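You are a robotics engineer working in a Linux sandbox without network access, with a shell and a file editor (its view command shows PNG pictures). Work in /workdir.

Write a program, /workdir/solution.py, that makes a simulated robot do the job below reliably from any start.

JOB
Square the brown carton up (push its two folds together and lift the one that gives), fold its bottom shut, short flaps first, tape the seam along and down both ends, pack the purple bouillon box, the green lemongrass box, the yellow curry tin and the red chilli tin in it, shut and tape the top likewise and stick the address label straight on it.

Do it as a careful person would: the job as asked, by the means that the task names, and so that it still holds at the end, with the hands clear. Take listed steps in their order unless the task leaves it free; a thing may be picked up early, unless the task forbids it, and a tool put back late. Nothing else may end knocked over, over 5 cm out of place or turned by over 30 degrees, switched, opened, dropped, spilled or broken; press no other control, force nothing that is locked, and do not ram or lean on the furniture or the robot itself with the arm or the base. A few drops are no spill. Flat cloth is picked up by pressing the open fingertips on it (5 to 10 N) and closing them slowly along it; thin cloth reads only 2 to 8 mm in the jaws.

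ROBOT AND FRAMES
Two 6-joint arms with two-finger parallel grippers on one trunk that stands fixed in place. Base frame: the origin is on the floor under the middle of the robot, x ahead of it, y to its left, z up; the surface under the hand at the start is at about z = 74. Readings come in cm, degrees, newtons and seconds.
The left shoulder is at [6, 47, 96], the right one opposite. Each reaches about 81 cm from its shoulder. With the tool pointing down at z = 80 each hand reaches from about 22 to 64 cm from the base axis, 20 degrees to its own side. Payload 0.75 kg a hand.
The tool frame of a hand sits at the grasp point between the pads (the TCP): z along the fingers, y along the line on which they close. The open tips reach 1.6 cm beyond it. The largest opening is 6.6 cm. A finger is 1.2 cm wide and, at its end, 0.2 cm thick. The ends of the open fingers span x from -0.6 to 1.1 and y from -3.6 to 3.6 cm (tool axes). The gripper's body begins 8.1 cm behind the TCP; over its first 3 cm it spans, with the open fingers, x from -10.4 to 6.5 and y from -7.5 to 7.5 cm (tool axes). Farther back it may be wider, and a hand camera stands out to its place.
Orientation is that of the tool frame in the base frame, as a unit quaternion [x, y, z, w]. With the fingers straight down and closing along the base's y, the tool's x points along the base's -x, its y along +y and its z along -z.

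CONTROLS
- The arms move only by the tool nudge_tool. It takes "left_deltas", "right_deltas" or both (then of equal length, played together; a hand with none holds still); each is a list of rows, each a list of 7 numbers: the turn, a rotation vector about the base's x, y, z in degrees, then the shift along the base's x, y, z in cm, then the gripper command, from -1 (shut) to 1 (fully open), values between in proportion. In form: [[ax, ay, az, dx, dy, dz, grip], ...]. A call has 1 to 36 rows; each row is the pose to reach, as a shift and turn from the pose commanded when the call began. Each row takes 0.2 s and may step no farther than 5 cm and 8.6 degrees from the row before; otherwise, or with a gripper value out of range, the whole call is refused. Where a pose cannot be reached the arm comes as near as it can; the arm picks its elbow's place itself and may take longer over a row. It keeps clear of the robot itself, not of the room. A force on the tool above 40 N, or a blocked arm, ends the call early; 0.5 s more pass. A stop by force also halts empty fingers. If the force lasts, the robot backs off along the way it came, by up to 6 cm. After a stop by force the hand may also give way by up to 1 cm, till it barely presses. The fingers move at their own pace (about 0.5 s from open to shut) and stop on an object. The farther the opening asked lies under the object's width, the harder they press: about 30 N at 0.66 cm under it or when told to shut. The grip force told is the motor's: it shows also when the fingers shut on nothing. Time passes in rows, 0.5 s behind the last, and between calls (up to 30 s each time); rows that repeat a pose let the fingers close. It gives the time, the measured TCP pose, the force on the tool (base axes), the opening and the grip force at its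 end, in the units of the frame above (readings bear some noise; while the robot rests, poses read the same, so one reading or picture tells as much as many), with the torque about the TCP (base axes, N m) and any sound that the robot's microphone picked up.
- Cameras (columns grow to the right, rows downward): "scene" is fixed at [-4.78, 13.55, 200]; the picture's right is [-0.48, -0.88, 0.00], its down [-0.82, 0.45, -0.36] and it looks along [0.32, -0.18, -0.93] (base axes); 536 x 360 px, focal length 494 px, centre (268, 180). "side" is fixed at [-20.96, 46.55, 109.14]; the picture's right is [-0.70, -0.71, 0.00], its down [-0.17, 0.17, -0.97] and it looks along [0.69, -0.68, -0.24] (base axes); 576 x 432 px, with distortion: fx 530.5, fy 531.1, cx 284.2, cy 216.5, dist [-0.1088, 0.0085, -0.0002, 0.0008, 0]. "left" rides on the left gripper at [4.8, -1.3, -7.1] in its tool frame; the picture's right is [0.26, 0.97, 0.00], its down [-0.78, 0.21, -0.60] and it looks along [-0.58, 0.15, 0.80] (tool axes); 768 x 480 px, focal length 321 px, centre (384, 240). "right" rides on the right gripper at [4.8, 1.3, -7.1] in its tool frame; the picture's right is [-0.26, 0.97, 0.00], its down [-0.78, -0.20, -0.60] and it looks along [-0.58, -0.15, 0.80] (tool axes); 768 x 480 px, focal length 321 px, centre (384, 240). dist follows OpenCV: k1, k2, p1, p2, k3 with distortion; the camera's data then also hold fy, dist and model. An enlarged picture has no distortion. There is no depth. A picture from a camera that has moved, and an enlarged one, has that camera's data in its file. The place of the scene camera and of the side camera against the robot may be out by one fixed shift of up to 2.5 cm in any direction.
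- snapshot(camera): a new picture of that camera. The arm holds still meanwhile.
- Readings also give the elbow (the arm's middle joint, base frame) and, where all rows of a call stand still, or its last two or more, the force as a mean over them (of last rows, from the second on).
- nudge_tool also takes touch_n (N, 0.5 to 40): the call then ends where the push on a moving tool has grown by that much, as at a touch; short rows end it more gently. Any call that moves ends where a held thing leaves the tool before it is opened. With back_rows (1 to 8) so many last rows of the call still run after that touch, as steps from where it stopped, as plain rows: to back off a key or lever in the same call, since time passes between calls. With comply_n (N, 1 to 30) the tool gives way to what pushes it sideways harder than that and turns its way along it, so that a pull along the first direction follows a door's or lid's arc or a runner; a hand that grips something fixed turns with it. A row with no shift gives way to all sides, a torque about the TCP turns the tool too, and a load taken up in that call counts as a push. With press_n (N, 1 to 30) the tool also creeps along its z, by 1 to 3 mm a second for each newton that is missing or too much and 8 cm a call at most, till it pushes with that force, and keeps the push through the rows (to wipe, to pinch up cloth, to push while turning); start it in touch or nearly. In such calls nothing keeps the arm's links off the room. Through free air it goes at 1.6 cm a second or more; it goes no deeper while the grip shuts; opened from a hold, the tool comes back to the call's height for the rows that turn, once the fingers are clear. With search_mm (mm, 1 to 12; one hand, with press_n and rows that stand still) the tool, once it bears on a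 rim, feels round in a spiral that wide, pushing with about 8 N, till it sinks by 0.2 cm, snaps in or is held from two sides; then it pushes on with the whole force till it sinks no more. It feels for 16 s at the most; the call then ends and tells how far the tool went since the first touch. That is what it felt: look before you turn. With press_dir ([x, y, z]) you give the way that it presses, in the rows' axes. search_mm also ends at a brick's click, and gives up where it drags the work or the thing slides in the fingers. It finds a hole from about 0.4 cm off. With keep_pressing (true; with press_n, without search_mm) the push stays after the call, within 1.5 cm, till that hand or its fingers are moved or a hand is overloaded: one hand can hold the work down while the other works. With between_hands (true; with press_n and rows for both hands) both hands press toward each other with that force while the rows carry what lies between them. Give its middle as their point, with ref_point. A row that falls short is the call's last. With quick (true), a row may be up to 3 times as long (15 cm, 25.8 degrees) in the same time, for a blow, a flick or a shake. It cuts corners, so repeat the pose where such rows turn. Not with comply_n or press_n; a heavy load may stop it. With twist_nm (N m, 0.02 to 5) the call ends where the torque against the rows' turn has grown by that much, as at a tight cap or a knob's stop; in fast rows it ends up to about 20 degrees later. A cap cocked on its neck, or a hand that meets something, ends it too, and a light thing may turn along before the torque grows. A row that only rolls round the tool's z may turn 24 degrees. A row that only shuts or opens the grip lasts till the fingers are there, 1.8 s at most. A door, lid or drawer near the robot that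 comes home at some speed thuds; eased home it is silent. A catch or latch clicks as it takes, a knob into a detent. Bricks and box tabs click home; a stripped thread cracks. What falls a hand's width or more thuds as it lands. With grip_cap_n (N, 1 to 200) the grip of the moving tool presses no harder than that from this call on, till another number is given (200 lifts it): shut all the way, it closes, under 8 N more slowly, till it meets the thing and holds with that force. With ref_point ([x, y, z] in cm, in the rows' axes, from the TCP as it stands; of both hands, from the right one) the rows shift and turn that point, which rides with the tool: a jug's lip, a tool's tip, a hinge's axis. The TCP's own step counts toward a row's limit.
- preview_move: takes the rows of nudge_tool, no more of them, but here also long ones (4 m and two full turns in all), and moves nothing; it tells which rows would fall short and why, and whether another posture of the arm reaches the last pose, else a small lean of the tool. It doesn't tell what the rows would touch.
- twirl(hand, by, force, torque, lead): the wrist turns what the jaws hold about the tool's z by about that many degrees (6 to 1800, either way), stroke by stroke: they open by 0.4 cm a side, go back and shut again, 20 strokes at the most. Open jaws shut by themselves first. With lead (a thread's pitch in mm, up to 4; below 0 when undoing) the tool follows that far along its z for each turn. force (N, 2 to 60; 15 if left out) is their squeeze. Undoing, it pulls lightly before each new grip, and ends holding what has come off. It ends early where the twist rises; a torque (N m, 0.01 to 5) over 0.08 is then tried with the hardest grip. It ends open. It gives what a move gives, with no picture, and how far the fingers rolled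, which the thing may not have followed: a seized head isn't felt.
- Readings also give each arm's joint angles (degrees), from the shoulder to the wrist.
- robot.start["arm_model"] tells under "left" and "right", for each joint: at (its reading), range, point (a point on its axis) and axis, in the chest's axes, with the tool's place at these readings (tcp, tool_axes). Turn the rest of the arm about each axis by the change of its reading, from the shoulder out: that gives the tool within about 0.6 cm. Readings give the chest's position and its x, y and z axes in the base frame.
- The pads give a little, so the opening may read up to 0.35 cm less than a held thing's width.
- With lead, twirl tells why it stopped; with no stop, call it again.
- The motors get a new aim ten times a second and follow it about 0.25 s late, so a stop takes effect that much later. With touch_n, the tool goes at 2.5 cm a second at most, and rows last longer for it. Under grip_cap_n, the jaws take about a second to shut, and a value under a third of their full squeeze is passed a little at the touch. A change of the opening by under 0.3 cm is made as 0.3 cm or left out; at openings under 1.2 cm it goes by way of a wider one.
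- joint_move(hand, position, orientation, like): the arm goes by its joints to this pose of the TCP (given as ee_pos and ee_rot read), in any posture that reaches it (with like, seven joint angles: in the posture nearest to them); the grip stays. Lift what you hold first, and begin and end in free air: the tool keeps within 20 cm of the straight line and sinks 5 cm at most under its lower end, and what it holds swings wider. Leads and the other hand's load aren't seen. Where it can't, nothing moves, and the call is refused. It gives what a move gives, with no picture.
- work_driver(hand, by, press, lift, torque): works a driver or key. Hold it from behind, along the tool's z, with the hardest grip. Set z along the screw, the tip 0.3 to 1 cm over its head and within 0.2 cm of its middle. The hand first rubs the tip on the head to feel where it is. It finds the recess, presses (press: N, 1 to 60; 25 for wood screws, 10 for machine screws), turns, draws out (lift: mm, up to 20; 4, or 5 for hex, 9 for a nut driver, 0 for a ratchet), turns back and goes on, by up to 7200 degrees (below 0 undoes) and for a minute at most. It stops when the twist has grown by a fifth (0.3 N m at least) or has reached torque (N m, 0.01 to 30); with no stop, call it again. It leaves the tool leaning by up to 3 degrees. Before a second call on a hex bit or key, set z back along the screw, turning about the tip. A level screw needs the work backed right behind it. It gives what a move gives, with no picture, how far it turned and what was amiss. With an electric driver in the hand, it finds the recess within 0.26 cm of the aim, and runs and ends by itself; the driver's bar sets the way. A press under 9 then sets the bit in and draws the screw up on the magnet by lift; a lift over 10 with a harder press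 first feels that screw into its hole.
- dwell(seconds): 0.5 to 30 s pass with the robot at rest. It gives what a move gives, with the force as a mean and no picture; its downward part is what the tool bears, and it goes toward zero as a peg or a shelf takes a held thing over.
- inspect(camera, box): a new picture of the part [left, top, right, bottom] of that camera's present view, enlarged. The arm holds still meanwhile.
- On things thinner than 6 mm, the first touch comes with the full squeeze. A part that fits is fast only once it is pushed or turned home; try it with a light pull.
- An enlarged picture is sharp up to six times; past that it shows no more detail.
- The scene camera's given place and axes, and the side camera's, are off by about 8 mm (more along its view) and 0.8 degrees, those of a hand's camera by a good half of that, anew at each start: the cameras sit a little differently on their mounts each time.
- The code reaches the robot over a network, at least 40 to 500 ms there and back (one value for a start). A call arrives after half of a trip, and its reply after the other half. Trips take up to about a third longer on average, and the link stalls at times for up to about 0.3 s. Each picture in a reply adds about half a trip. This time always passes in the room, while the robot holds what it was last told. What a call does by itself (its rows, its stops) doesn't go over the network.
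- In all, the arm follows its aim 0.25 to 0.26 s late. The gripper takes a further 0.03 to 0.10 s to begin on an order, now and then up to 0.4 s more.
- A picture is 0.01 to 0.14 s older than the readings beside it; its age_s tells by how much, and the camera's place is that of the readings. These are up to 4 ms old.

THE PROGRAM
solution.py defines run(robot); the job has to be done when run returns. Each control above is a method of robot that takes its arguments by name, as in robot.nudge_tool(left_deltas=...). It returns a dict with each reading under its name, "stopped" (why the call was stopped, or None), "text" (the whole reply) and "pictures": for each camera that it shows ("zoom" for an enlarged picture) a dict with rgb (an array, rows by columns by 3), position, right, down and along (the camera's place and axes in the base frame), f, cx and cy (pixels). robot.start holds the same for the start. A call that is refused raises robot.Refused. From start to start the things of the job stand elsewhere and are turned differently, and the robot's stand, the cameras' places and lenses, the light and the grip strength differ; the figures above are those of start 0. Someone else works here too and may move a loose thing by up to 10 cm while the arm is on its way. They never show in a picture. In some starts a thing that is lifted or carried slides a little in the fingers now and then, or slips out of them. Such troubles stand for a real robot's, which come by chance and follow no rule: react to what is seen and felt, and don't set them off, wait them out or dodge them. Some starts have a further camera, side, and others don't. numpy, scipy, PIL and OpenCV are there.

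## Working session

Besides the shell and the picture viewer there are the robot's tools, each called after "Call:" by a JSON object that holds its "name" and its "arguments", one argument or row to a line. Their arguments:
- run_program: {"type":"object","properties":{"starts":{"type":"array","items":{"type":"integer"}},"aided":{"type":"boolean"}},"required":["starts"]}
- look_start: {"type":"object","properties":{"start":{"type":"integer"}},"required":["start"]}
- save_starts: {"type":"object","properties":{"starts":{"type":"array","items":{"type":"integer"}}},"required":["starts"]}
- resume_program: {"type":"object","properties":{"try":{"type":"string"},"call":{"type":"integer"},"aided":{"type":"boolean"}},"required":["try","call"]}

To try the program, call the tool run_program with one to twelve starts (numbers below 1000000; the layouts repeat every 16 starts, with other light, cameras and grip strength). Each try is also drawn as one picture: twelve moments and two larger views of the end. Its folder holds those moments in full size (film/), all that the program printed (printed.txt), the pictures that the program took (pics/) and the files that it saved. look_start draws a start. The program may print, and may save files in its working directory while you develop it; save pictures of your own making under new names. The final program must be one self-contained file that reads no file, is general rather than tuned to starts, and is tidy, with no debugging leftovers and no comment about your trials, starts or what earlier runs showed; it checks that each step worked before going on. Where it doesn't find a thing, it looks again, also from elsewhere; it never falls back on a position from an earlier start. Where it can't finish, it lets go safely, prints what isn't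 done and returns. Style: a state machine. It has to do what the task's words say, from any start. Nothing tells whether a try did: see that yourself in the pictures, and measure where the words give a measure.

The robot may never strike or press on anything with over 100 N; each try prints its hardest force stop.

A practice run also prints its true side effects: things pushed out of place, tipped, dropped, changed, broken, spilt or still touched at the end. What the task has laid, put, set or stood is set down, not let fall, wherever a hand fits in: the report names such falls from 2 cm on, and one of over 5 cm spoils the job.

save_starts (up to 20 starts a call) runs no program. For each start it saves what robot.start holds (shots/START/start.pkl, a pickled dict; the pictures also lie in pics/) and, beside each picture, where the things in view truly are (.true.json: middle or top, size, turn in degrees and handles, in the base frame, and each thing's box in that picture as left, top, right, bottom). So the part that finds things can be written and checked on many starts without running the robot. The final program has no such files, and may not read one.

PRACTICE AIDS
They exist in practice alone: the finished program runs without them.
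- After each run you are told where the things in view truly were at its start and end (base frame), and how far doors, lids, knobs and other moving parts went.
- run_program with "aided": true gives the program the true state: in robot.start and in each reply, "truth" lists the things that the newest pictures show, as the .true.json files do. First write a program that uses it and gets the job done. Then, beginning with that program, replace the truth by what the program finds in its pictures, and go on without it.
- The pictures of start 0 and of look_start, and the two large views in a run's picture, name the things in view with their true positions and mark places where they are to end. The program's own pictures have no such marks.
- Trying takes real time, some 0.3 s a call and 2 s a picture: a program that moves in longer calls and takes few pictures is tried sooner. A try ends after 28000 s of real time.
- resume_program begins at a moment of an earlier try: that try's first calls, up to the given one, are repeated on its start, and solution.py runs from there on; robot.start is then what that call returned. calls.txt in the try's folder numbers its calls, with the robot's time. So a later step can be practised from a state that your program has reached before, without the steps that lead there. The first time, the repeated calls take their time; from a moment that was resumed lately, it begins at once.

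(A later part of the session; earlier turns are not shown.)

```bash
cd /workdir && cat src/p6_job.py | sed -n 1,465p
```

```text
# ------------------------------------------------------------------- the job

TASKS = ('square the carton', 'fold its bottom', 'tape its bottom', 'pack the goods', 'fold its top', 'tape its top', 'stick the label on')
PINCH_U, SCOOP_TILT, SCOOP_DEPTH, TUBE, BENT, FLAP_LOAD = 13.0, 50, 2.3, 25.2, 7, 6.8
GUN_ANGLE, RESCUES, PATIENCE = 41, 4, 22
CLASP = V(11.35 - 3.3 * sind(40), 3.3 * cosd(40) - 7.85, 0)


class Job(Bench):
    """Each state is a method that does one step, checks it and names the next state."""

    # Where to go on after trouble in a state, if not in the same one.
    AFTER_TROUBLE = dict(calibrate='survey', stand_up='make_room', square='make_room', long_flaps='short_flaps',
                         fetch_gun='find_gun', hang_gun='find_gun', tape='find_gun', return_gun='find_gun', check_tape='hold_shut')

    def __init__(self, robot):
        super().__init__(robot)
        self.done, self.depth, self.gun_home, self.gun_grip, self.sag = 0, None, None, None, None
        self.taped, self.rescues = False, 0

    def run(self, state='survey'):
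        effort = {}
        while state:
            stage = state, self.done, len(self.packed)
            effort[stage] = effort.get(stage, 0) + 1
            if effort[stage] > PATIENCE:
                self.let_go()
                break
            try:
                state = getattr(self, state)()
            except (Trouble, self.hands.robot.Refused) as trouble:
                print(f'{state}: {trouble}')
                effort[stage] += 3
                self.let_go()
                state = self.AFTER_TROUBLE.get(state, state)
        left_over = TASKS[self.done:] + ('put the gun back',) * (self.gun_home is not None)
        print(f'Not done: {", ".join(left_over)}.' if left_over else 'The carton is packed, taped and labelled.')

    def let_go(self):
        """Put down what is held, open the hands and take them away; each part is tried whatever the others do."""
        def clear(arm):
            arm.held = np.zeros((0, 3))
            arm.goal = arm.pose
            arm.grip(min(OPEN, arm.width + 2.5), grip_cap_n=200)
            if self.hands.room(arm, arm.q) < 3 or arm.tip[2] < TABLE + 15:
                back = shifted(arm.goal, -4 * arm.goal[:3, 2])
                arm.move([back, shifted(back, Z * 6)], cm=1.5, loaded=True)
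        put_back, self.put_back = self.put_back, None
        for step in [put_back] * bool(put_back) + [lambda: clear(self.right), lambda: clear(self.left),
                                                   lambda: self.park(self.right), lambda: self.park(self.left)]:
            try:
                step()
            except (Trouble, self.hands.robot.Refused) as trouble:
                print(f'while letting go: {trouble}')

    # Looking round

    def survey(self):
        self.eyes.forget()
        self.hands.obstacles = {'unseen': [block(np.eye(4), (19, 85), (-100, 100), (0, 84))]}
        self.park(self.left, self.right)
        for view in self.views(self.flat.region, self.hands.arms):
            place = self.flat.seek(view)
            if place is not None:
                self.eyes.errors[30:] = place
                if self.eyes.calibrate(view if view.arm else self.eyes.scene(at(on_table(*place), FLAT_CARTON), 9), FLAT_CARTON):
                    return 'calibrate'
        raise Trouble('did not find the flat carton')

    def calibrate(self):
        """Picture the carton from widely different postures, which shows each joint's offset."""
        middle, rng = at(on_table(*self.eyes.errors[30:]), (7.5, 0, 0)), self.hands.rng
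        for arm in self.hands.arms:
            postures = []
            while len(postures) < 40:
                eye = middle + rng.uniform((max(-24, 21 - middle[0]), -25, 22), (14, 25, 38)) + Y * 8 * arm.sign
                T = arm.look_pose(eye, middle + rng.normal(0, (4, 4, 0)), heading(rng.uniform(0, 360)) + Z * rng.uniform(-0.3, 0.5))
                postures += [q for q in arm.postures(T) if arm.margin(q) > 8 and abs(q[3]) < 120 and self.hands.room(arm, q) > 5][:1]
            spread, chosen = np.array(postures) * (1, 1, 1, 0.6, 1, 0.3), [0]
            while len(chosen) < 9:
                chosen.append(int(np.linalg.norm(spread[:, None] - spread[chosen], axis=2).min(1).argmax()))
            fitted = 0
            while chosen:
                k = min(chosen, key=lambda k: np.abs(postures[k] - arm.q).sum())
                chosen.remove(k)
                arm.travel(postures[k])
                self.hands.call('dwell', seconds=0.5)
                fitted += self.eyes.calibrate(self.eyes.hand(arm, balance=True), FLAT_CARTON)
            self.park(arm)
            if fitted < 6:
                raise Trouble(f'the {arm.side} camera\'s pictures of the carton do not agree')
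        return 'take_stock'

    def take_stock(self):
        for things in ([self.flat], self.goods + [self.label], [self.gun]):
            self.locate(things, self.hands.arms)
        del self.hands.obstacles['unseen']
        self.edge = min(thing.points[:, 0].min() for thing in self.goods + [self.flat])
        self.border = min(22, max(good.points[:, 1].max() for good in self.goods) + 2.5)
        self.work = V(np.clip(self.edge + 11.5, 40, 41), -14.5, -46)
        return 'make_room'

    # Squaring the carton

    @staticmethod
    def scoop_pose(T, v, z):
        return T @ tip_pose(aim(tilt(Y, SCOOP_TILT), X), V(PINCH_U, v, z), 3.5)

    @staticmethod
    def raising(T, table, *stages):
        """Tool poses under the carton's near edge, by its angle, by how far its far edge has slid on and by the opening."""
        return [T @ pose(aim(tilt(Y, min(SCOOP_TILT, 92 - BENT - a)), X), V(PINCH_U, 12.7 + slid, table + 0.5) - TUBE * V(0, cosd(a), -sind(a)))
                @ pose(p=(0, -width / 2, SCOOP_DEPTH - TIP)) for a, slid, width in stages]

    def scoop_path(self, T):
        return [self.scoop_pose(T, -13.8, z) for z in (8, 0)] + self.raising(T, 0, (5, 0, OPEN), (45, 1, 0), (90, -13, 0))

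    def holding_down(self, T, blocks):
        """The left hand's way down onto the flat carton, as near to the right hand as it reaches, or None."""
        for x, y in ((3, -2), (1, -3), (-1, -4), (-3, -4)):
            p = at(T, (x, y, 1.2))
            for lean in (25, 35, 44):
                path = [tip_pose(aim(tilt((p - self.left.shoulder) * (1, 1, 0), lean), -Z), p + Z * z) for z in (7, 0)]
                if self.hands.allows(self.left, path, blocks, OPEN):
                    return path
        return None

    def sweep(self, place):
        """Places that the flat carton passes on its way to a new one. It turns with the hand only while it slides,
        so a turn on the spot goes by a detour toward the robot."""
        start, end = (T @ pose(p=7.5 * X) for T in (self.flat.pose, on_table(*place)))
        cm, degrees = gap(start, end)
        detour = -4 * X * (cm < 4 and degrees > 2)
        return [place_of(shifted(blend(start, end, t), detour * (1 - abs(2 * t - 1))) @ pose(p=-7.5 * X)) for t in np.linspace(0, 1, 5)]

    def in_the_way(self, blocks):
        return [good for good in self.goods if distance(blocks, at(good.pose, good.hull)).min() < 0.4]

    def scoop_place(self):
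        """The nearest place of the flat carton at which the right hand has room to scoop it up."""
        rim = grid(*self.flat.extents[0][:2], (1, 1), 9)[::9]
        fixed, now = self.gun.blocks() + self.label.blocks(), at(self.flat.pose, rim)
        low, high = np.minimum(now.min(0), (0, -49, 0)), np.maximum(now.max(0), (63, 20, 99))
        room = min(0.8, distance(fixed, now).min() - 0.05)
        moves = [(np.hypot(x, y) + 0.3 * abs(a), x, y, a) for x in np.arange(-9, 18, 1.5) for y in np.arange(-12, 13, 1.5) for a in range(-24, 41, 4)]
        best = None
        for cost, x, y, a in sorted(moves):
            if best and cost > best[0]:
                break
            middle = at(self.flat.pose, 7.5 * X) + (x, y, 0)
            place = place_of(pose(turn(Z, self.flat.place[2] + a), middle) @ pose(p=-7.5 * X))
            T, spare = on_table(*place), 0.9 * (cost > 0)
            start = self.scoop_pose(T, -13.8, 0)
            hand = at(start, self.right.shapes[-1])
            if min(start[0, 3] - self.edge + 1.5, distance(FURNITURE[1:], hand).min() + 0.3, distance(fixed, hand).min() - 0.5) < spare:
                continue
            hold = self.right.plan(self.scoop_path(T))[0] > 5 + spare * 3 and self.holding_down(shifted(T, V(1, -1, 0) * (0.4 + 0.6 * spare)), fixed)
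            if not hold:
                continue
            way = self.sweep(place)
            swept = np.vstack([at(on_table(*p), rim) for p in way])
            if distance(fixed, swept).min() > room and (swept >= low - 0.1).all() and (swept <= high + 0.1).all():
                blocks = [b for p in way[1:] if cost > 0 for b in self.flat.blocks(p)]
                blocks += [block(T, (2, 22), (-28, -12), (0, 5)), block(hold[1], (-3, 8), (-4, 4), (-12, -6))]
                cost += 7 * len(self.in_the_way(blocks))
                if not best or cost < best[0]:
                    best = cost, place, blocks
        if not best:
            raise Trouble('no room to pick the carton up')
        return best[1:]

    def make_room(self):
        """Clear the goods from where the carton is worked on, and draw it to where it can be picked up."""
        self.park(self.left, self.right)
        self.locate([self.flat] + self.goods, self.hands.arms)
        place, needed = self.scoop_place()
        needed += [block(on_table(*self.work), (-15, 15), (-15, 15), (0, 18), 15)]
        blocking = self.in_the_way(needed) or [good for good in self.goods if not self.gettable(good, good.place)]
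        if blocking:
            if not any(self.move_aside(good, needed) for good in blocking):
                self.no_plan('no free place for the goods')
            return 'make_room'
        if norm(place - self.flat.place) < 0.1:
            return 'stand_up'
        arm, old = self.right, self.flat.place
        away = bearing(at(self.flat.pose, 7.5 * X) - arm.shoulder) - old[2]
        K = tip_pose(aim(tilt(heading(away), 15), -heading(away)), V(7.5, 0, 1.0))
        arm.grip(OPEN, hold=0)
        arm.goto([shifted(self.flat.pose @ K, Z * 6), on_table(*place) @ K])
        self.sight(self.flat, arm)
        arm.move(shifted(self.flat.pose @ K, Z * 1.0))
        arm.feel(-Z, 3)
        sink = arm.goal[2, 3] - (self.flat.pose @ K)[2, 3] - 0.3
        arm.move([shifted(on_table(*p) @ K, Z * sink) for p in self.sweep(place)], cm=1, deg=3, loaded=True)
        arm.shift(Z * 7, loaded=True)
        self.park(arm)
        self.locate([self.flat], self.hands.arms)
        if norm(self.flat.place - place) > 0.7 * norm(old - place) + 0.7:
            raise Trouble('the carton did not follow the hand')
        return 'make_room'

    def stand_up(self):
        """While the left hand holds the carton down, slide a finger under its back flap; raise it on its far edge and grip it."""
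        left, arm = self.hands.arms
        self.hands.move({}, {left: OPEN, arm: OPEN}, hold=0)
        arm.goto(self.scoop_path(self.flat.pose))
        self.sight(self.flat, arm)
        hold = self.holding_down(self.flat.pose, self.hands.blocks(['carton']))
        if not hold:
            raise Trouble('no place to hold the carton down')
        left.goto(hold)
        left.move(shifted(hold[1], Z * 0.8), cm=2)
        left.feel(-Z, 3.5)
        press = -Z * 2.3 + unit((left.shoulder - left.tip) * (1, 1, 0)) * 1.3
        left.shift(press, cm=0.8, loaded=True)
        self.sight(self.flat, arm)
        arm.move(self.scoop_pose(self.flat.pose, -13.8, 0.8), cm=2)
        table = at(arm.feel(-Z, 3), (0, 3.5, TIP))[2] - TABLE
        scoop = lambda *steps: [self.scoop_pose(T, v, table + z) for v, z in steps]
        for farther in (0, 0.4, 0.8):
            T = self.flat.pose @ pose(p=Y * farther)
            arm.move(scoop((-14.2, 4.5)) * (farther > 0) + scoop((-13.8 - farther, 0.25), (-11.8, 0.3)), cm=0.35, loaded=True)
            arm.move(scoop((-11.5, 1.8), (-10.7, 4.5)), cm=0.4, hold=10, loaded=True)
            if -arm.force[2] > FLAP_LOAD:
                break
        arm.move(scoop((-11.3, 1.0), (-10.3, 0.7)), cm=0.7, loaded=True)
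        if arm.lag @ T[:3, 1] > 0.9 or arm.force[2] > 14:
            raise Trouble('the finger did not get under the flap')
        left.move([shifted(left.goal, -1.3 * press), shifted(left.goal, Z * 10 - press)], cm=1.5, loaded=True)
        self.park(left)
        stages = [(a, a / 45, np.interp(a, (10, 33, 37), (OPEN, 1.3, 0))) for a in np.linspace(6, 39, 18)]
        stages += stages[-1:] * 3
        arm.play(self.raising(T, table, *stages), [width for *_, width in stages], loaded=True)
        if not 0.06 < arm.width < 0.55:
            raise Trouble('the back flap is not between the fingers')
        rise = self.raising(T, table, (55, -2, 0), (70, -7, 0), (90, -13, 0))
        arm.move([shifted(R, Z * z) for R, z in zip(rise, (1, 2.5, 2.5))], cm=2, loaded=True, carrying=True)
        arm.shift(Z * (TABLE + TUBE - 1.5 - arm.tip[2]), cm=0.7, loaded=True)
        arm.grip(1.4)
        arm.shift(-Z * 2.3, cm=0.6, loaded=True)
        arm.grip(0, hold=2)
        if arm.width < 0.06:
            raise Trouble('missed the flap')
        self.depth = TABLE + TUBE - arm.tip[2]
        del self.hands.obstacles['carton']
        return 'square'

    def square(self):
        """With the carton in the air, push its left fold round until the creases stay square; then set it down."""
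        left, right = self.hands.arms
        tip_level = TABLE + TUBE - self.depth
        back = pose(turn(Z, -45), (40.3, -13, TABLE + 7))
        held = lambda T: T @ tip_pose(aim(tilt(-Y, BENT), X), V(0, (FLAP - self.depth) * sind(BENT), tip_level - TABLE))
        right.move([shifted(blend(right.goal, held(back), 0.15), Z * 5), held(back)], carrying=True)
        self.hands.obstacles['carton'] = [block(back, (-25, 14), (-1.5, 1.5), (0, TUBE))]

        def post(angle, off=0.0):
            along, out = -heading(angle), heading(angle + 90)
            pointing = -60 + 0.45 * (wrap(bearing(-out) - 45) + 60)
            return tip_pose(aim(heading(pointing), -Z), at(back, -9 * X + 11 * along + (0.4 + off) * out + Z * (TUBE - 9)))
        left.grip(0, hold=0)
        left.goto([shifted(post(0, 8), Z * 6), post(0, 6)] + [post(a) for a in range(0, 140, 20)])
        left.move([post(0, 6), post(0, 1)])
        self.box, first = Box((0, 0, -45), 88, False), 0
        for _ in range(3):
            left.move([post(a) for a in np.linspace(first, 152, 12)], cm=2, hold=5, loaded=True)
            left.move([post(a) for a in np.linspace(152, 85, 6)[1:]] + [post(80, 3)], loaded=True)
            first = 80
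        left.move(post(80, 8))
        down = on_table(*self.work) @ pose(p=(-2, 6.8, 0))
        self.hands.move({left: shifted(left.goal, V(-3, 14, 4)), right: held(down)}, cm=1.5, loaded=True)
        right.grip(4)
        right.move(down @ tip_pose(aim(tilt(Y, 20), X), Z * (TUBE + 3)), loaded=True)
        self.box = Box(self.work, 88, False)
        self.note(self.box)
        self.park(left, right)
        self.see_box()
        if abs(self.box.state[3] - 90) > 9:
            raise Trouble('the carton is not square')
        self.done = 1
        return 'short_flaps'

    # Folding

    def pinch_flap(self, arm, k, x, leans, goal=None, angles=()):
        """Take hold of a flap in a way that lets the hand carry the carton to a goal and turn the flap to the angles.
        Gives the tool's pose in the hinge's frame as a function of the flap's angle."""
        hinge, a0 = self.box.hinge(k), self.box.flaps[k]
        then = hinge if goal is None else on_table(*goal) @ inv(self.box.pose) @ hinge
        path = lambda how: ([hinge @ flap_pinch(a0, *how, r, x) for r in (10.5, 5.3)]
                            + [then @ flap_pinch(a, *how, 5.3, x) for a in (a0, *angles)])
        how = arm.choose([(camera, lean) for camera in (1, -1) for lean in leans], path)
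        arm.grip(5, hold=0)
        arm.goto(path(how))
        self.see_box(arm)
        arm.move(self.box.hinge(k) @ flap_pinch(self.box.flaps[k], *how, 5.3, x), cm=1.5)
        arm.grip(0)
        if arm.width < 0.06:
            raise Trouble('missed the flap')
        return lambda a, r=5.3: flap_pinch(a, *how, r, x)

    def slide_box(self, goal):
        """Slide the open carton by its front flap."""
        box, arm = self.box, self.right
        pinch = self.pinch_flap(arm, FRONT, 3, (-30, -15, 0, 15, 30), goal)
        start, K = box.pose, inv(box.pose) @ arm.goal
        arm.move([blend(start, on_table(*goal), t) @ K for t in np.linspace(0, 1, 7)[1:]], cm=2, loaded=True)
        box.state[:3] = goal
        arm.grip(3)
        arm.move(box.hinge(FRONT) @ pinch(box.flaps[FRONT], 12), loaded=True)
        self.see_box(arm)

    def carry_box(self, goal):
        """Slide the shut carton between both hands, which clasp two opposite edges."""
        box, arms, there = self.box, self.hands.arms, on_table(*goal)

        def path(arm, lean, camera):
            inward = arm.sign * heading(-40)
            stations = [(0, 2, -5), (0, -3, -4)] + [(t, -3.5, 1.3) for t in (0, 0.3, 0.7, 1)] + [(1, -3, -4), (1, 4, -5)]
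            return [blend(box.pose, there, t) @ tip_pose(aim(tilt(inward, lean), camera * Z), inward * press - arm.sign * CLASP + Z * (box.top + z))
                    for t, z, press in stations]
        self.hands.move({}, {arm: OPEN for arm in arms}, hold=0)
        how = {}
        for arm in arms:
            how[arm] = arm.choose([(lean, camera) for lean in (50, 35) for camera in (1, -1)], lambda how: path(arm, *how))
            arm.goto(path(arm, *how[arm]))
        self.see_box(*arms)
        self.hands.move({arm: path(arm, *how[arm])[1:] for arm in arms}, cm=1.2, deg=4, loaded=True)
        box.state[:3] = goal
        self.note(box)
        self.park(*arms)
        self.see_box()

    def centre_box(self):
        """Bring the carton, if it has strayed, to where both hands can work on it."""
        shut = self.box.flaps[FRONT] > 30
        if (gap(self.box.pose, on_table(*self.work)) > ((4.5, 12) if shut else (1.5, 5.5))).any():
            (self.carry_box if shut else self.slide_box)(self.work)

    def short_flaps(self):
        """Fold each short flap right round to its wall, so that it stays level; the other hand steadies the carton."""
        left, right = self.hands.arms
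        box = self.box
        if box.flaps[FRONT] > 30:
            return 'hold_shut' if box.flaps[BACK] > 50 else 'long_flaps'
        self.see_box()
        self.centre_box()
        if RIGHT in box.known:
            pinch = self.pinch_flap(right, RIGHT, 0, (0,), angles=(50,))
            hinge = box.hinge(RIGHT)
            box.known.remove(RIGHT)
            right.move([hinge @ pinch(a) for a in (17, 34, 50)], deg=6, hold=2, loaded=True)
            right.move([hinge @ pinch(a) for a in (35, 20)], hold=0, loaded=True)
            right.grip(OPEN, hold=0)
            right.move(shifted(hinge @ pinch(10), Z * 4.5), loaded=True)
            box.flaps[RIGHT] = 20
            self.see_box(right)
        self.hands.move({}, {left: OPEN, right: OPEN}, hold=0)
        ready = lambda camera, first, out: [fingertip(on_flap(first, r, 1.2, -1.5 * camera), camera, out) for r in (10.5, 5.6)]
        stop = lambda camera, off: fingertip(V(-1.5 * camera, -0.45 - off, -1.2), camera, 35)
        first = {LEFT: min(box.flaps[LEFT], 0) - 8, RIGHT: min(box.flaps[RIGHT], 20) - 8}
        paths = {(right, RIGHT): lambda c: ready(c, first[RIGHT], 20) + [T for _, T, _ in tuck(c, first[RIGHT], 20)],
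                 (left, LEFT): lambda c: [shifted(stop(c, 3), Z * 3), stop(c, 0)] + [T for _, T, _ in tuck(c, first[LEFT], 35)]}
        camera = {}
        for (arm, k), path in paths.items():
            placed = lambda c: [box.hinge(k) @ T for T in path(c)]
            camera[k] = arm.choose((1, -1), placed)
            arm.goto(placed(camera[k]))
        self.see_box(left, right)
        self.hands.move({left: [box.hinge(LEFT) @ stop(camera[LEFT], off) for off in (2, 0)],
                         right: box.hinge(RIGHT) @ ready(camera[RIGHT], first[RIGHT], 20)[1]}, cm=1.5)
        if right.lag[2] < -1.2:
            box.flaps[RIGHT] = 0
            raise Trouble('a finger has landed on the right flap')
        way_back, blocked = {}, False
        for arm, k, out in ((right, RIGHT, 20), (left, LEFT, 35)):
            if arm is left:
                box.flaps[RIGHT] = 90
                self.see_box(left, needed=False)
                box.known.clear()
                left.move([box.hinge(k) @ T for T in (stop(camera[k], 1.5), ready(camera[k], first[k], out)[1])], loaded=True)
            rows = [(a, box.hinge(k) @ T, width) for a, T, width in tuck(camera[k], first[k], out)]
            _, poses, widths = zip(*rows + rows[-1:] * 4)
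            arm.play(poses, widths, loaded=True)
            for _ in range(2):
                if arm.pose[2, 3] - poses[-1][2, 3] > 0.8:
                    arm.grip(widths[-1] + 1.4)
                    arm.move(poses[-1], cm=0.6, loaded=True)
                    arm.grip(widths[-1], hold=3)
            blocked |= arm.lag[2] < -2.2
            rows = [row[1:] for row in rows[::-1] if row[0] >= 88]
            way_back[arm] = rows + [(shifted(rows[-1][0], Z * z), OPEN) for z in (2, 4, 6, 7)]
        self.hands.call('dwell', seconds=4)
        self.hands.play({arm: [T for T, _ in rows] for arm, rows in way_back.items()},
                        {arm: [w for _, w in rows] for arm, rows in way_back.items()}, loaded=True)
        box.flaps[[LEFT, RIGHT]] = 87
        self.hands.move({left: shifted(left.goal, Z * 3 - 7 * box.hinge(LEFT)[:3, 1]), right: shifted(right.goal, Z * 2 - 5 * box.hinge(RIGHT)[:3, 1] - 2 * box.pose[:3, 1])})
        views = self.see_box(left, right)
        box.flaps[[LEFT, RIGHT]] = [box.short_flap_angle(k, views) for k in (LEFT, RIGHT)]
        if blocked or box.flaps[[LEFT, RIGHT]].min() < 78:
            raise Trouble('a short flap does not stay down')
        return 'long_flaps'

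    def long_flaps(self):
        """The left hand holds the back flap while the right one shuts the front flap; then it shuts its own and holds both down.
        Should a finger catch in the seam, the hand is set on anew."""
        left, right = self.hands.arms
        box = self.box

        def front(a, off=0.1):
            p = on_flap(a, np.interp(a, (50, 90), (5.5, 5.3)), off, 1.5) + give(a, 2.2)
            return box.hinge(FRONT) @ fingertip(p, -1, np.interp(a, (50, 90), (22, 28)))

        def back(p, roll, width):
            R = aim(tilt(-X, 45), X)
            return box.hinge(BACK) @ tip_pose(turn(X, -roll) @ R, p + 5 * X, -np.sign(R[1, 1]) * width / 2)
        pinch = lambda a: back(on_flap(a, 5.3, -BOARD / 2) + Y * max(a, 0) / 60, a, 0)
        push = [(V(0, y, z), roll, width) for y, z, roll, width in
                ((6.1, 2.3, 54, 0.9), (6.5, 2.0, 48, 1.5), (6.9, 1.7, 42, 2.1), (7.1, 1.3, 36, 2.7), (7.1, 0.9, 30, 3.3), (7.1, 0.4, 24, 3.9),
                 (7.0, -0.1, 18, 4.5), (6.8, -0.7, 12, 4.5), (6.5, -1.3, 6, 4.5), (6.1, -2.0, 0, 4.5), (5.6, -2.6, 0, 4.5), (5.3, -3, 0, 4.5))]
        box.flaps[[FRONT, BACK]] = np.minimum(box.flaps[[FRONT, BACK]], 50)
        self.centre_box()
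        self.hands.move({}, {left: 5, right: OPEN}, hold=0)
        a, b = min(box.flaps[FRONT], 45), min(box.flaps[BACK], 45)
        right.goto([front(a, 4), front(a), front(45), front(90)])
        left.goto([pinch(b) @ pose(p=-6.5 * Z), pinch(b), pinch(60), back(*push[-1])])
        self.see_box(left, right)
        a, b = min(box.flaps[FRONT], 45), min(box.flaps[BACK], 45)
        self.hands.move({left: pinch(b), right: front(a, 1.5)}, cm=1.5)
        left.grip(0)
        if left.width < 0.06:
            raise Trouble('missed the back flap')
        b = min(b, 2)
        left.move(pinch(b), loaded=True)
        right.move([front(x) for x in np.r_[np.arange(a, 88, 15), 90, 96]], cm=0.8, loaded=True)
        if norm(right.lag) > 2.5:
            raise Trouble('the front flap is stuck')
        box.flaps[[FRONT, BACK]] = 90, b
        self.see_box(left, needed=False)
        self.hands.move({left: [pinch(x) for x in (15, 30, 45, 60)], right: front(96)}, deg=6, loaded=True)
        box.flaps[BACK] = 30
        push += push[-1:] * 3
        left.play([back(*row) for row in push], [width for *_, width in push], loaded=True)
        box.flaps[BACK] = 90
        if left.lag @ box.pose[:3, 1] < -0.7:
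            left.move([back(V(0, 6, 2), 0, 4.5), back(*push[-1])], cm=1, hold=3, loaded=True)
        self.check_shut()
        right.shift(Z * 10 - 3 * box.pose[:3, 1], loaded=True)
        self.note(box)
        self.park(right)
        self.see_box(left)
        self.done = 5 if box.upright else 2
        return 'fetch_gun'

    def check_shut(self):
        """The left hand, which presses on both flaps, must have come to rest astride the seam at the height of shut flaps."""
        if abs(self.left.tip[2] - TABLE - self.box.top - 0.2) > 1 or abs(self.left.lag @ self.box.pose[:3, 1]) > 1.5:
            raise Trouble('the long flaps are not shut')
        self.box.flaps[:], self.box.known = 90, {FRONT, RIGHT, BACK, LEFT}

    # Taping

    def gun_lift(self, home):
```

```bash
cd /workdir && cat src/p6_job.py | sed -n 465,945p
```

```text
    def gun_lift(self, home):
        """From the grip on the lying gun's handle: up, half round so that the camera is below, and tilted out."""
        arm, box = self.right, self.box
        grip, R = home[:3, 3], home[:3, :3]
        aside = at(box.pose, (19, -3, box.top + 22))
        first, last = bearing(grip - arm.shoulder), bearing(aside - arm.shoulder)
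        above = lambda t: arm.shoulder + heading(first + t * (last - first)) * 38 + Z * 21
        path = [pose(R, grip + (above(0) - grip) * (1 - cosd(a), 1 - cosd(a), sind(a))) for a in (20, 40, 60, 90)]
        total = (box.state[2] - 90 - bearing(R[:, 0])) % 360 - 360 * (wrap(bearing(R[:, 0]) - first) < 0)
        path += [pose(turn(Z, total * k / 4) @ R, above(k / 8)) for k in range(1, 5)]
        return path + [pose(box.pose[:3, :3] @ aim(tilt(Y, 55), -Y), aside)]

    def fetch_gun(self):
        """Lift the gun by its handle, so that it hangs nose down."""
        arm, gun, self.taped = self.right, self.gun, False
        self.locate([gun], [arm])
        grip = lambda T, twist: T @ pose(aim(-Z, heading(twist)), HANDLE + Z * (GUN_LEVEL + 0.1))
        path = lambda twist: [shifted(grip(gun.pose, twist), Z * 9), grip(gun.pose, twist)] + self.gun_lift(grip(gun.pose, twist))
        twist = max(range(-16, 17, 2), key=lambda twist: min(arm.plan(path(twist))[0], 4) - abs(twist) / 10)
        arm.grip(OPEN, hold=0)
        arm.goto(path(twist))
        self.sight(gun, arm)
        arm.move(grip(gun.pose, twist), cm=1.5)
        arm.grip(0, grip_cap_n=200)
        if not 1.4 < arm.width < 3:
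            raise Trouble('missed the gun\'s handle')
        if self.gun_home is None:
            self.gun_home = grip(gun.pose, twist)
        self.gun_grip, self.put_back = pose(aim(V(cosd(GUN_ANGLE), 0, -sind(GUN_ANGLE)), X), HANDLE - Z * 0.4), self.lay_gun
        arm.move(path(twist)[2:], deg=8, loaded=True, carrying=True)
        del self.hands.obstacles[gun.name]
        return 'hang_gun'

    def hang_gun(self):
        """Measure how the gun hangs; in a lighter grip, swivel it to the angle at which the arm reaches both ends of the carton."""
        arm, wrist = self.right, pose(p=-HAND * Z)
        show = self.with_gun(17, 2.5, 3)
        for swivels in range(3):
            arm.move(show, cm=2.5, deg=4, hold=3, loaded=True, carrying=True)
            if not self.see_gun(range(-30, 57, 2)):
                raise Trouble('cannot see how the gun hangs')
            miss = np.degrees(np.arccos(self.gun_grip[0, 2])) - GUN_ANGLE
            if abs(miss) < 5 or swivels == 2:
                break
            arm.grip(0, grip_cap_n=6)
            arm.move(show @ wrist @ pose(turn(Y, 15 * np.sign(miss) - 2)) @ inv(wrist), deg=3, hold=3, loaded=True, carrying=True)
            arm.grip(0, grip_cap_n=200)
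            self.gun_grip = self.gun_grip @ pose(turn(Y, miss))
        self.sag = np.zeros(3)
        self.roll((17, 2.5, 3), cm=1.5)
        self.see_gun()
        return 'tape'

    def with_gun(self, x, z, lean, push=0.0):
        """Tool pose that sets the roller at x and z and has it push along the seam; arm, wrist and pads give under that."""
        T = gun_pose(x, z, lean) @ self.gun_grip
        moment = push * (T[2, 3] - z) + 1.6 * (x - T[0, 3])
        return self.box.pose @ pose(turn(Y, -0.06 * moment) @ T[:3, :3], T[:3, 3] + V(0.39 * push, 0.14 * abs(push), self.box.top))

    def see_gun(self, swivels=(0, -3, 3)):
        """Fit the gun's pose in the hand, starting from the likeliest of some turns about the line between the pads; tells whether it is seen."""
        tool, G = self.right.pose, inv(self.gun_grip)
        views = [self.eyes.hand(self.left), self.eyes.scene(at(tool @ G, GUN_TAPE), 8)]
        model = lambda x: at(tool @ nudged(x, np.zeros(3)) @ G, GUN_TAPE)
        start = likeliest(views, 'tape', model, [V(0, 0, 0, 0, a, 0) for a in sorted(swivels, key=abs)])
        fit = Fit(views, 'tape', model, start, (0.4, 0.3, 0.4, 1.5, 3, 1.5), 16)
        seen = fit.share > 0.17 and fit.count > 20
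        if seen:
            self.gun_grip = inv(nudged(fit.x, np.zeros(3)) @ G)
            self.right.held = at(inv(self.gun_grip), GUN_TAPE.reshape(-1, 3)[::3])
        return seen

    def roll(self, *waypoints, borne=False, cm=0.6, deg=3):
        """Move the roller through places given as for with_gun; unless the carton bears it, note how far it trails."""
        arm, roller = self.right, at(inv(self.gun_grip), ROLLER)
        arm.move([shifted(self.with_gun(*w), self.sag) for w in waypoints], cm=cm, deg=deg, loaded=True, carrying=True)
        if not borne:
            self.sag = at(arm.goal, roller) - at(arm.pose, roller)

    def hear(self, sound, otherwise):
        if sound not in self.hands.heard:
            raise Trouble(otherwise)

    def dab(self, x, z, lean, push):
        """Tap the roller briskly on an end wall; tells whether it met the wall and whether tape came off the roll."""
        side = np.sign(x)
        self.roll((x + 2.2 * side, z, lean), cm=1.5, deg=5)
        self.roll((x, z, lean, -side * push), borne=True, cm=4.8, deg=8.4)
        met, heard = -side * self.right.lag @ self.box.pose[:3, 0] > 0.55, self.hands.heard
        self.roll((x + 2.2 * side, z, lean), borne=True, cm=2, deg=5)
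        return met, 'rip' in heard + self.hands.heard

    def stick(self, x, levels, lean, pushes):
        """Dab at two levels. Where the tape does not take, dab again: lower if the roller went over the rim, else harder
        and for another swivel of the gun, which is measured at the right wall and tried out at the left one."""
        misses, lower, taken = 0, 0.0, False
        for level, swivels in zip(levels, ((-1, 0, -3, -3, 10), (0, 0))):
            for k, swivel in enumerate(swivels):
                if x < 0:
                    self.gun_grip = self.gun_grip @ pose(turn(Y, swivel))
                elif k:
                    self.see_gun()
                z = level - lower + np.clip(-3.4 - level, -0.1 * k, 0.2 * k)
                met, took = self.dab(x, z, lean, pushes[min(misses, len(pushes) - 1)])
                taken |= took
                if took:
                    break
                if met or taken or x > 0:
                    misses += 1
                else:
                    lower += 0.6
            if not taken:
                raise Trouble('the tape does not stick to the wall')

    def tape(self):
        """Lay the tape up the right wall, along the seam and down the left wall, then tip the blade into it.
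        Tape that is being laid is heard ripping off its roll. As far as the dabs pry the jaws apart, the gun droops in them."""
        left, end = self.left, 11 + BOARD + 1.2
        self.roll((end + 2.5, -3.5, -6), cm=1.5, deg=4)
        self.stick(end, (-4.5, -1.7), -6, (3.5, 4.5, 5.5, 6))
        self.roll((end + 1, 2.5, 0), (10, 2.4, 5), cm=1.2)
        self.see_box(left, needed=False)
        self.see_gun()
        self.roll((10, -1, 5), (1, -1, 5), borne=True)
        self.hear('rip', 'the tape did not stick to the seam')
        top = self.box.pose @ pose(p=Z * self.box.top)
        brace = lambda camera, y, z: top @ tip_pose(aim(tilt(V(0.9, -1, 0), 45), camera * V(1, 0.9, 0)), V(-4, y, z), camera * OPEN / 2)
        way = lambda camera: [brace(camera, 11, 7), brace(camera, 8, 2.5), brace(camera, 5.3, 1.2), brace(camera, 5.8, -3.8)]
        left.move([shifted(left.goal, Z * 8), shifted(left.goal, top[:3, :3] @ V(-4, 6, 11))], OPEN, cm=1.5, loaded=True)
        camera = left.choose((1, -1), way)
        left.goto(way(camera))
        left.move(way(camera)[1:], cm=1.2, loaded=True)
        self.see_box(left, needed=False)
        self.roll((-10.4, -1, 8), (-10.4, 1.8, 8), borne=True)
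        self.roll((-end - 2.2, 1.8, 58), cm=2, deg=5)
        width = self.right.width
        self.stick(-end, (-1.6, -3.2), 58, (3.8, 4.4, 4.8))
        x, z = -end, -4.3 + np.clip(4 * (self.right.width - width), 0, 0.8)
        for lean in (45, 38, 34, 31, 29, 27, 23):
            self.roll((x, z, lean, 3.2), borne=True)
            if 'snap' in self.hands.heard:
                break
            x += np.clip(1.2 - self.right.lag @ self.box.pose[:3, 0], 0, 0.5)
        self.hear('snap', 'the blade did not cut the tape')
        self.roll((-14.5, -4.5, 35), (-15, 2.5, 42), cm=1.5, deg=6)
        self.taped = True
        left.move(way(camera)[2::-1], loaded=True)
        return 'return_gun'

    @property
    def gun_bed(self):
        """The pose in which the gun lay when it was taken."""
        return on_table(*place_of(self.gun_home @ pose(np.diag([1, -1, -1]), HANDLE * (-1, 1, 0))))

    def lay_gun(self):
        """Set the gun's nose on the table where it lay, and lower the handle."""
        arm, home = self.right, self.gun_home
        if arm.width < 1.4:
            raise Trouble('the gun has slipped from the hand')
        x = at(inv(self.box.pose), at(arm.pose @ inv(self.gun_grip), ROLLER))[0]
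        out = min(4, 46 - norm((home[:3, 3] - arm.shoulder)[:2]))
        lay = [shifted(home, home[:3, 0] * s + Z * (z - 3)) for s, z in
               ((out, 26), (out, 19.5), (out - 3.4, 16.3), (out - 6.5, 12), ((out - 6.5) / 2, 7.3), (0, 3.2))]
        over = [self.with_gun(max(x, -11), 4, 25 * (x < 0)), self.with_gun(max(x, 0), 4, 0), self.with_gun(14, 4, 0)]
        arm.move(over + self.gun_lift(home)[-2:2:-1] + lay[:1], deg=8, loaded=True, carrying=True)
        arm.move(lay[1:], cm=1.5, loaded=True, carrying=True)
        arm.held = np.zeros((0, 3))
        arm.grip(OPEN)
        arm.shift(Z * 11, loaded=True)
        self.gun.place = place_of(self.gun_bed)
        self.note(self.gun)

    def return_gun(self):
        self.park(self.left)
        self.put_back = None
        self.lay_gun()
        return 'find_gun'

    def find_gun(self):
        """Check that the gun is back in its place; if it has fallen, see where and how it lies, and rescue it."""
        self.park(self.left, self.right)
        guns = [Gun(roll, (20, 78, -68, -2), range(-180, 180, 4)) for roll in (0, 180, -90)]
        for view in self.views(guns[0].region, [self.right]) if self.gun_home is not None else ():
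            lying = max(guns[:2], key=lambda gun: gun.match(view))
            gun = next((gun for gun in (lying, guns[2]) if self.confirm(gun, view, gun.seek(view))), None)
            if gun is None:
                continue
            if gun.roll == 0 and (gap(gun.pose, self.gun_bed) < (3.5, 15)).all():
                self.gun.place, self.gun_home = gun.place, None
            elif self.rescues < RESCUES:
                self.rescues += 1
                self.rescue_gun(gun)
                return 'find_gun'
            break
        return 'check_tape' if self.taped else 'hold_shut'

    def rescue_gun(self, gun):
        """Lift the gun by the end of its handle, so that it hangs, and lay it in its place: with its hub up if the arm can turn it so,
        else the other way up for a second go. If it stood on its edge, tip it over there."""
        arm, bed = self.right, self.gun_bed
        high = arm.shoulder + unit((bed[:3, 3] - arm.shoulder) * (1, 1, 0)) * 38 + Z * 21

        def approach(roll, x, twist, lean, camera):
            p = at(gun.rest, V(x, HANDLE[1], 0))
            grip = gun.pose @ pose(turn(X, roll) @ aim(tilt(X, lean), camera * heading(twist)), V(*p[:2], max(p[2], 2.5)))
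            return [shifted(grip, Z * 7), grip]

        def path(flip, hold, short, skew, round_about):
            (over, grip), x, camera = approach(*hold), hold[1], hold[-1]
            nose = lambda a, z: V(15.4 - short * a / 72, HANDLE[1], z)
            lay = [bed @ pose(turn(Z, skew)) @ pose(aim(tilt(X, b), camera * flip * X), nose(a, z) + turn(Y, a) @ V(x - 15.4, 0, GUN_LEVEL))
                   for a, z, b in ((72, 5, 35), (72, 0, 35), (55, 0, 25), (38, 0, 10), (20, 0, 0), (0, 0.2, -10))]
            if gun.standing:
                lay[-1] = pose(turn(bed[:3, 0], 45 * flip) @ lay[-1][:3, :3], lay[-1][:3, 3] + Z * 1.5)
            R, p, yaw = grip[:3, :3], grip[:3, 3], wrap(bearing(lay[0][:3, 1]) - bearing(grip[:3, 1]))
            yaw -= 360 * np.sign(yaw) * round_about
            lift = [pose(R, p + (high - p) * (1 - cosd(a), 1 - cosd(a), sind(a))) for a in (20, 40, 60)]
            swing = [pose(turn(Z, yaw * t) @ aim(-Z, R[:, 0]), high) for t in np.linspace(0, 1, 7)]
            return [over, grip] + lift + swing + lay

        def free(way, *parts):
            """The hand may go farther to the side of the table than elsewhere, as far as the gun's own place was free."""
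            blocks, hand = self.hands.blocks([gun.name]) + list(parts), np.vstack([at(T, arm.shapes[5]) for T in way])
            return (distance(blocks + FURNITURE[:2] + arm.base, hand).min() > 0.35
                    and self.hands.allows(arm, way, blocks, 5, min(-2.5, bed[1, 3] - 8 + SIDE)))
        self.see_box()
        holds = product((0, 20, -20, 40, -40), (-13.3, -11, -8.5), (0, 14, -14), (0, 20, -20, 40, -40, 55), (1, -1))
        holds = [hold for hold in holds if free(approach(*hold), *gun.blocks()[1:])]
        plans = product((-1, 1) if gun.roll == 180 else (1, -1), holds[:40], (0, 8), (0, 9, -9), (0, 1))
        how = next((how for how in plans if free(path(*how))), None)
        if how is None:
            raise Trouble('no way to get at the fallen gun')
        arm.grip(5, hold=0)
        arm.goto(path(*how))
        self.sight(gun, arm)
        way = path(*how)
        arm.move(way[1], cm=1.5)
        arm.grip(0, grip_cap_n=200)
        if not 1.4 < arm.width < 3.8:
            raise Trouble('missed the gun\'s handle')
        self.put_back = lambda: arm.move(way[-6:], cm=1.5, loaded=True, carrying=True)
        arm.move(way[2:-5], cm=2, loaded=True, carrying=True)
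        self.put_back()
        self.put_back = None
        arm.grip(5)
        arm.shift(Z * 11, loaded=True)
        self.gun.place = place_of(bed)
        self.note(self.gun)

    def check_tape(self):
        box = self.box
        self.see_box()
        self.centre_box()
        seam = at(box.pose, [(x, y, box.top) for x in np.arange(-10.5, 11, 0.5) for y in (-0.7, 0.7)])
        aside = box.pose[:3, 1] * 4.7
        views, ends = [self.eyes.scene(box.points)], []
        self.hands.move({}, {arm: OPEN for arm in self.hands.arms}, hold=0)
        for arm in self.hands.arms:
            end = at(box.pose, [(-11.35 * arm.sign, y, box.top - z) for z in (0.8, 1.6, 2.4, 3.2) for y in (-0.7, 0.7)])
            sides = [box.pose[:3, :3] @ V(-x * arm.sign, y, 14) for x in (11, 16) for y in (-6, 0, 6)]
            views.append(self.peek(arm, end.mean(0), sides))
            ends.append(coverage(views[-1], end, aside))
            self.park(arm)
        if max(coverage(view, seam, aside) for view in views) < 0.93 or min(ends) < 0.85:
            raise Trouble('the tape does not cover the seam and both ends')
        self.done = 6 if box.upright else 3
        return 'stick_label' if box.upright else 'turn_over'

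    def hold_shut(self):
        """After trouble with the shutting or the taping: press the long flaps down again."""
        box, left = self.box, self.left
        box.known = {LEFT, RIGHT}
        self.see_box()
        self.centre_box()
        press = lambda x, z: box.pose @ tip_pose(aim(tilt(X, 45), -X), V(x, 0, box.top + z))
        left.grip(OPEN, hold=0)
        left.goto([press(-5, 8), press(-6.3, -3)])
        left.move([press(-5, 0.5), press(-6.3, -3)], cm=1, hold=3, loaded=True)
        self.check_shut()
        self.see_box(left)
        return 'fetch_gun'

    # Turning over and packing

    def turn_over(self):
        """Clasp two opposite edges, roll the carton over about the line between the hands and set it down."""
        box, spot, last = self.box, V(self.work[0], self.work[1] + 1.5), -88
        self.see_box()

        def clasp(arm, middle, line, roll, pitch, press):
            B = pose(turn(heading(line), roll) @ turn(Z, line - bearing(CLASP)), middle)
            inward = arm.sign * heading(-40)
            R = B[:3, :3] @ aim(inward, Z)
            return tip_pose(turn(np.cross(Z, R[:, 2]), 90 - pitch) @ R, at(B, -arm.sign * CLASP + inward * press))

        def legs(way):
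            a, b, c = at(box.pose, Z * 11.5), V(43, -8, TABLE + 23), V(*spot, TABLE + 6.4)
            line = box.state[2] + bearing(CLASP)
            return [[(a + Z * 5, line, 0, 50, -5.5), (a, line, 0, 50, -4.5)], [(a, line, 0, 50, 1.3)],
                    [(a + Z * 5, line, 0, 50, 1.3), (b, -85, 0, 90, 1.6)], [(b, -85, way * r, 90, 1.6) for r in range(30, 181, 30)],
                    [(c + Z * 7, last, 180, 50, 1.3), (c, last, 180, 50, 1.3)],
                    [(c, last, 180, 50, -1), (c + Z * 2, last, 180, 48, -4.5), (c + Z * 8, last, 180, 48, -7)]]
        path = lambda arm, way: [clasp(arm, *x) for leg in legs(way) for x in leg]
        way = max((1, -1), key=lambda way: min(arm.plan(path(arm, way))[0] for arm in self.hands.arms))
        self.hands.move({}, {arm: OPEN for arm in self.hands.arms}, hold=0)
        for arm in self.hands.arms:
            arm.goto(path(arm, way))
        self.see_box(*self.hands.arms)
        for k, (leg, cm) in enumerate(zip(legs(way), (2, 1, 2, 2, 1.5, 1.5))):
            self.hands.move({arm: [clasp(arm, *x) for x in leg] for arm in self.hands.arms}, cm=cm, deg=6, loaded=k > 0)
        self.box = Box((*spot, last + bearing(CLASP)), 90, True)
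        self.note(self.box)
        return 'open_top'

    def open_top(self):
        """Bend the long flaps outward, so that the hand fits in."""
        left, right = self.hands.arms
        box = self.box
        self.park(left, right)
        self.see_box()
        self.centre_box()
        pinches = {right: (FRONT, self.pinch_flap(right, FRONT, 3, (-30, -15, 0, 15, 30), angles=(-55,))),
                   left: (BACK, self.pinch_flap(left, BACK, 5, (45,), angles=(-55,)))}
        flare = lambda angles, r=5.3, **how: self.hands.move(
            {arm: [box.hinge(k) @ shifted(pinch(a, r), Y * min(0, a + 20) / 15 * (arm is left)) for a in angles]
             for arm, (k, pinch) in pinches.items()}, loaded=True, **how)
        flare((-20, -37, -55), deg=5, hold=6)
        flare((-37, -24))
        self.hands.move({}, {left: 4, right: 4}, loaded=True)
        flare((-24,), 12.5)
        box.flaps[[FRONT, BACK]] = -24
        self.note(box)
        self.park(left, right)
        self.see_box()
        if box.flaps[[FRONT, BACK]].max() > -14:
            raise Trouble('the top does not stay open')
        return 'pack'

    def packing_path(self, good, K, facing, roll):
        """Tool poses down into the carton: the boxes lie side by side in its middle, clear of the short flaps' swing,
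        and each tin stands on a box. The hand rolls to reach a side while its body stays between the flaps."""
        pitch = min(0, 15 - np.degrees(np.arccos(-K[2, 2])))
        path = []
        for z, share in ((19.5 - good.level, 0), (8, 0), (4, 1), (0, 1)):
            T = pose(turn(X, roll * good.row * share) @ turn(Z, facing) @ turn(Y, pitch) @ turn(Z, -bearing(K[:3, 0])))
            foot = V(0, (3.7 if good.round else 3.25) * good.row * share, good.level + z - at(T, good.hull)[:, 2].min())
            path.append(self.box.pose @ shifted(T, foot) @ K)
        return path

    def pack(self):
        arm, box, good = self.right, self.box, self.loose[0]
        self.park(self.left, self.right)
        self.see_box()
        if self.find_inside(good, arm, glance=True):
            return 'pack' if self.loose else 'short_flaps'
        self.locate(self.loose, self.hands.arms)
        grasps = list(self.packing_grasps(good, good.place))
        if not grasps:
            self.bring_in_reach(good)
            return 'pack'
        K = arm.choose(grasps, lambda K: [good.pose @ K])
        self.take(good, arm, K)
        good.level = self.floor_for(good)

        def worth(how):
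            path = self.packing_path(good, K, *how)
            hand = np.vstack([at(T, arm.shapes[round(good.width + 1)]) for T in dense(path, 1.5)])
            return box.room_inside(hand) - how[1] / 50 + min(arm.plan(path)[0], 5)
        try:
            how = max([(facing, roll) for facing in (0, 180) for roll in range(8, 21, 2)], key=worth)
            arm.goto(self.packing_path(good, K, *how))
            self.check_grip(good, arm)
            self.see_box(arm)
            path = self.packing_path(good, K, *how)
            arm.move(path[0])
            arm.settle(path[0], 1)
            path = [shifted(T, arm.lag) for T in path]
            arm.move(path[1], cm=2, carrying=True)
            arm.move(path[2:], cm=1.2, loaded=True, carrying=True)
            if arm.lag[2] < -1:
                path[2:] = [shifted(T, box.pose[:3, 1] * 0.7 * good.row) for T in path[2:]]
                arm.move(path[2:], cm=1.2, loaded=True, carrying=True)
        finally:
            good.level = 0.0
        self.release(good, arm)
        arm.move(path[2::-1], cm=2, loaded=True)
        if not self.find_inside(good, arm):
            raise Trouble(f'the {good.name} is not in the carton')
        return 'pack' if self.loose else 'short_flaps'

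    def floor_for(self, good):
        return 2 * BOARD + sum(g.height for g in self.packed if g.row == good.row)

    def find_inside(self, good, arm, glance=False):
        """Look into the carton for a good; one that is found there counts as packed."""
        x, y = self.box.state[:2]
        target = V(x, y, TABLE + 3)
        view = self.eyes.scene(self.box.points) if glance else self.peek(arm, target, [Z * 31 + heading(a) * 2 for a in (0, 180)])
        good.level = self.floor_for(good)
        place = good.seek(view, (x - 10, x + 10, y - 10, y + 10))
        if place is None or (np.abs(at(inv(self.box.pose), V(*place[:2], 0))[:2]) > (10, 6.5)).any():
            good.level = 0.0
            return False
        good.place = place
        good.fit([view], place)
        self.hands.obstacles.pop(good.name, None)
        self.packed.append(good)
        self.done = 3 if self.loose else 4
        return True

    # The label

    def clear_of_box(self, path):
        """If the left hand would meet the shut carton on a path, slide the carton along its length with that hand's fingertips."""
        box, left = self.box, self.left
        hand = np.vstack([at(T, left.shapes[4]) for T in dense(path, 1)])
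        cm = next((cm for cm in (0, 2, 3, 4, 5) if distance(box.blocks(), hand - cm * box.pose[:3, 0]).min() > 1.2), 6)
        if cm:
            poke = lambda x, z: box.pose @ tip_pose(aim(tilt(X, 30), -X), V(x - 11.2, 0, z))
            left.grip(OPEN, hold=0)
            left.goto([poke(-3, 14), poke(-3, 5), poke(cm, 5)])
            left.move([poke(-3, 5), poke(cm, 5), poke(cm - 3, 5), poke(cm - 3, 14)], cm=1, loaded=True)
            box.state[:2] += cm * box.pose[:2, 0]
            self.note(box)
            self.park(left)
            self.see_box()

    def stick_label(self):
        """Draw the label off its feeder, lay it along the back flap and dab it down with the other hand."""
        left, right = self.hands.arms
        box, label = self.box, self.label
        self.see_box()
        self.locate([label], self.hands.arms)
        flat_hand = aim(tilt(X, 65), -Y)
        end = lambda x, z=0.0: label.pose @ tip_pose(flat_hand, V(x - 5.7, 0, 7.5 + z))
        top = lambda: box.pose @ pose(p=(0, 3, box.top))
        lay = lambda x, z: top() @ tip_pose(flat_hand, V(x, 0, z))
        dab = lambda x, z: top() @ tip_pose(aim(tilt(V(-1, 1, 0), 25), -Y), V(x, 0, z))
        self.clear_of_box([end(-5, 3), end(-2.5), end(1.3), end(-2, 1.5), end(-6, 6)])
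        left.grip(3.5, hold=0)
        left.goto([end(-5, 3), end(-3), end(1.3), end(-8, 15), lay(-2.5, 13), lay(-4.4, 0.6)])
        self.sight(label, left)
        left.move(end(-2.5))
        left.settle(end(-2.5), 1)
        left.shift(label.pose[:3, 0] * 3.8, cm=1)
        left.grip(0)
        left.move([end(-2, 1.5), end(-6, 6), end(-8, 15)], cm=0.9, loaded=True)
        right.grip(0, hold=0)
        right.goto([dab(11, 9), dab(3, 0), dab(-4, 0)])
        left.held = grid((-4, 4), (-7, 7), (2, 12), 3)
        left.goto([lay(-2.5, 13), lay(-4.4, 0.6)])
        self.see_box(right, needed=False)
        left.move(lay(-2.5, 11))
        left.move([lay(-2.5, 6.3), lay(-3.5, 4), lay(-4.4, 0.6)], cm=0.8, loaded=True)
        left.held = np.zeros((0, 3))
        right.move([dab(3.8, 3), dab(3.8, -0.6), dab(3.8, -0.6), dab(3.8, 1.5), dab(0, 1.5), dab(0, -0.6)], cm=1.2, loaded=True)
        left.grip(0.8)
        left.move(lay(-8, 1.2), cm=0.5, loaded=True)
        left.move(lay(-14, 6))
        for x in (-2.5, -4.6):
            right.move([shifted(right.goal, Z * 2.1), dab(x, 1.5), dab(x, -0.6)], cm=1.2, loaded=True)
        right.shift(Z * 8, loaded=True)
        self.park(left, right)
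        return 'check_label'

    def check_label(self):
        box, label = self.box, self.label
        self.see_box()
        label.level = box.top - 7.5
        if not label.fit([self.eyes.scene(box.points)], place_of(box.pose @ pose(p=3 * Y)), 2.0, 25):
            raise Trouble('the label is not on the carton')
        if abs(wrap(label.place[2] - box.state[2])) > 6:
            raise Trouble('the label is askew')
        self.done = len(TASKS)
        return None


def run(robot):
    Job(robot).run()
```

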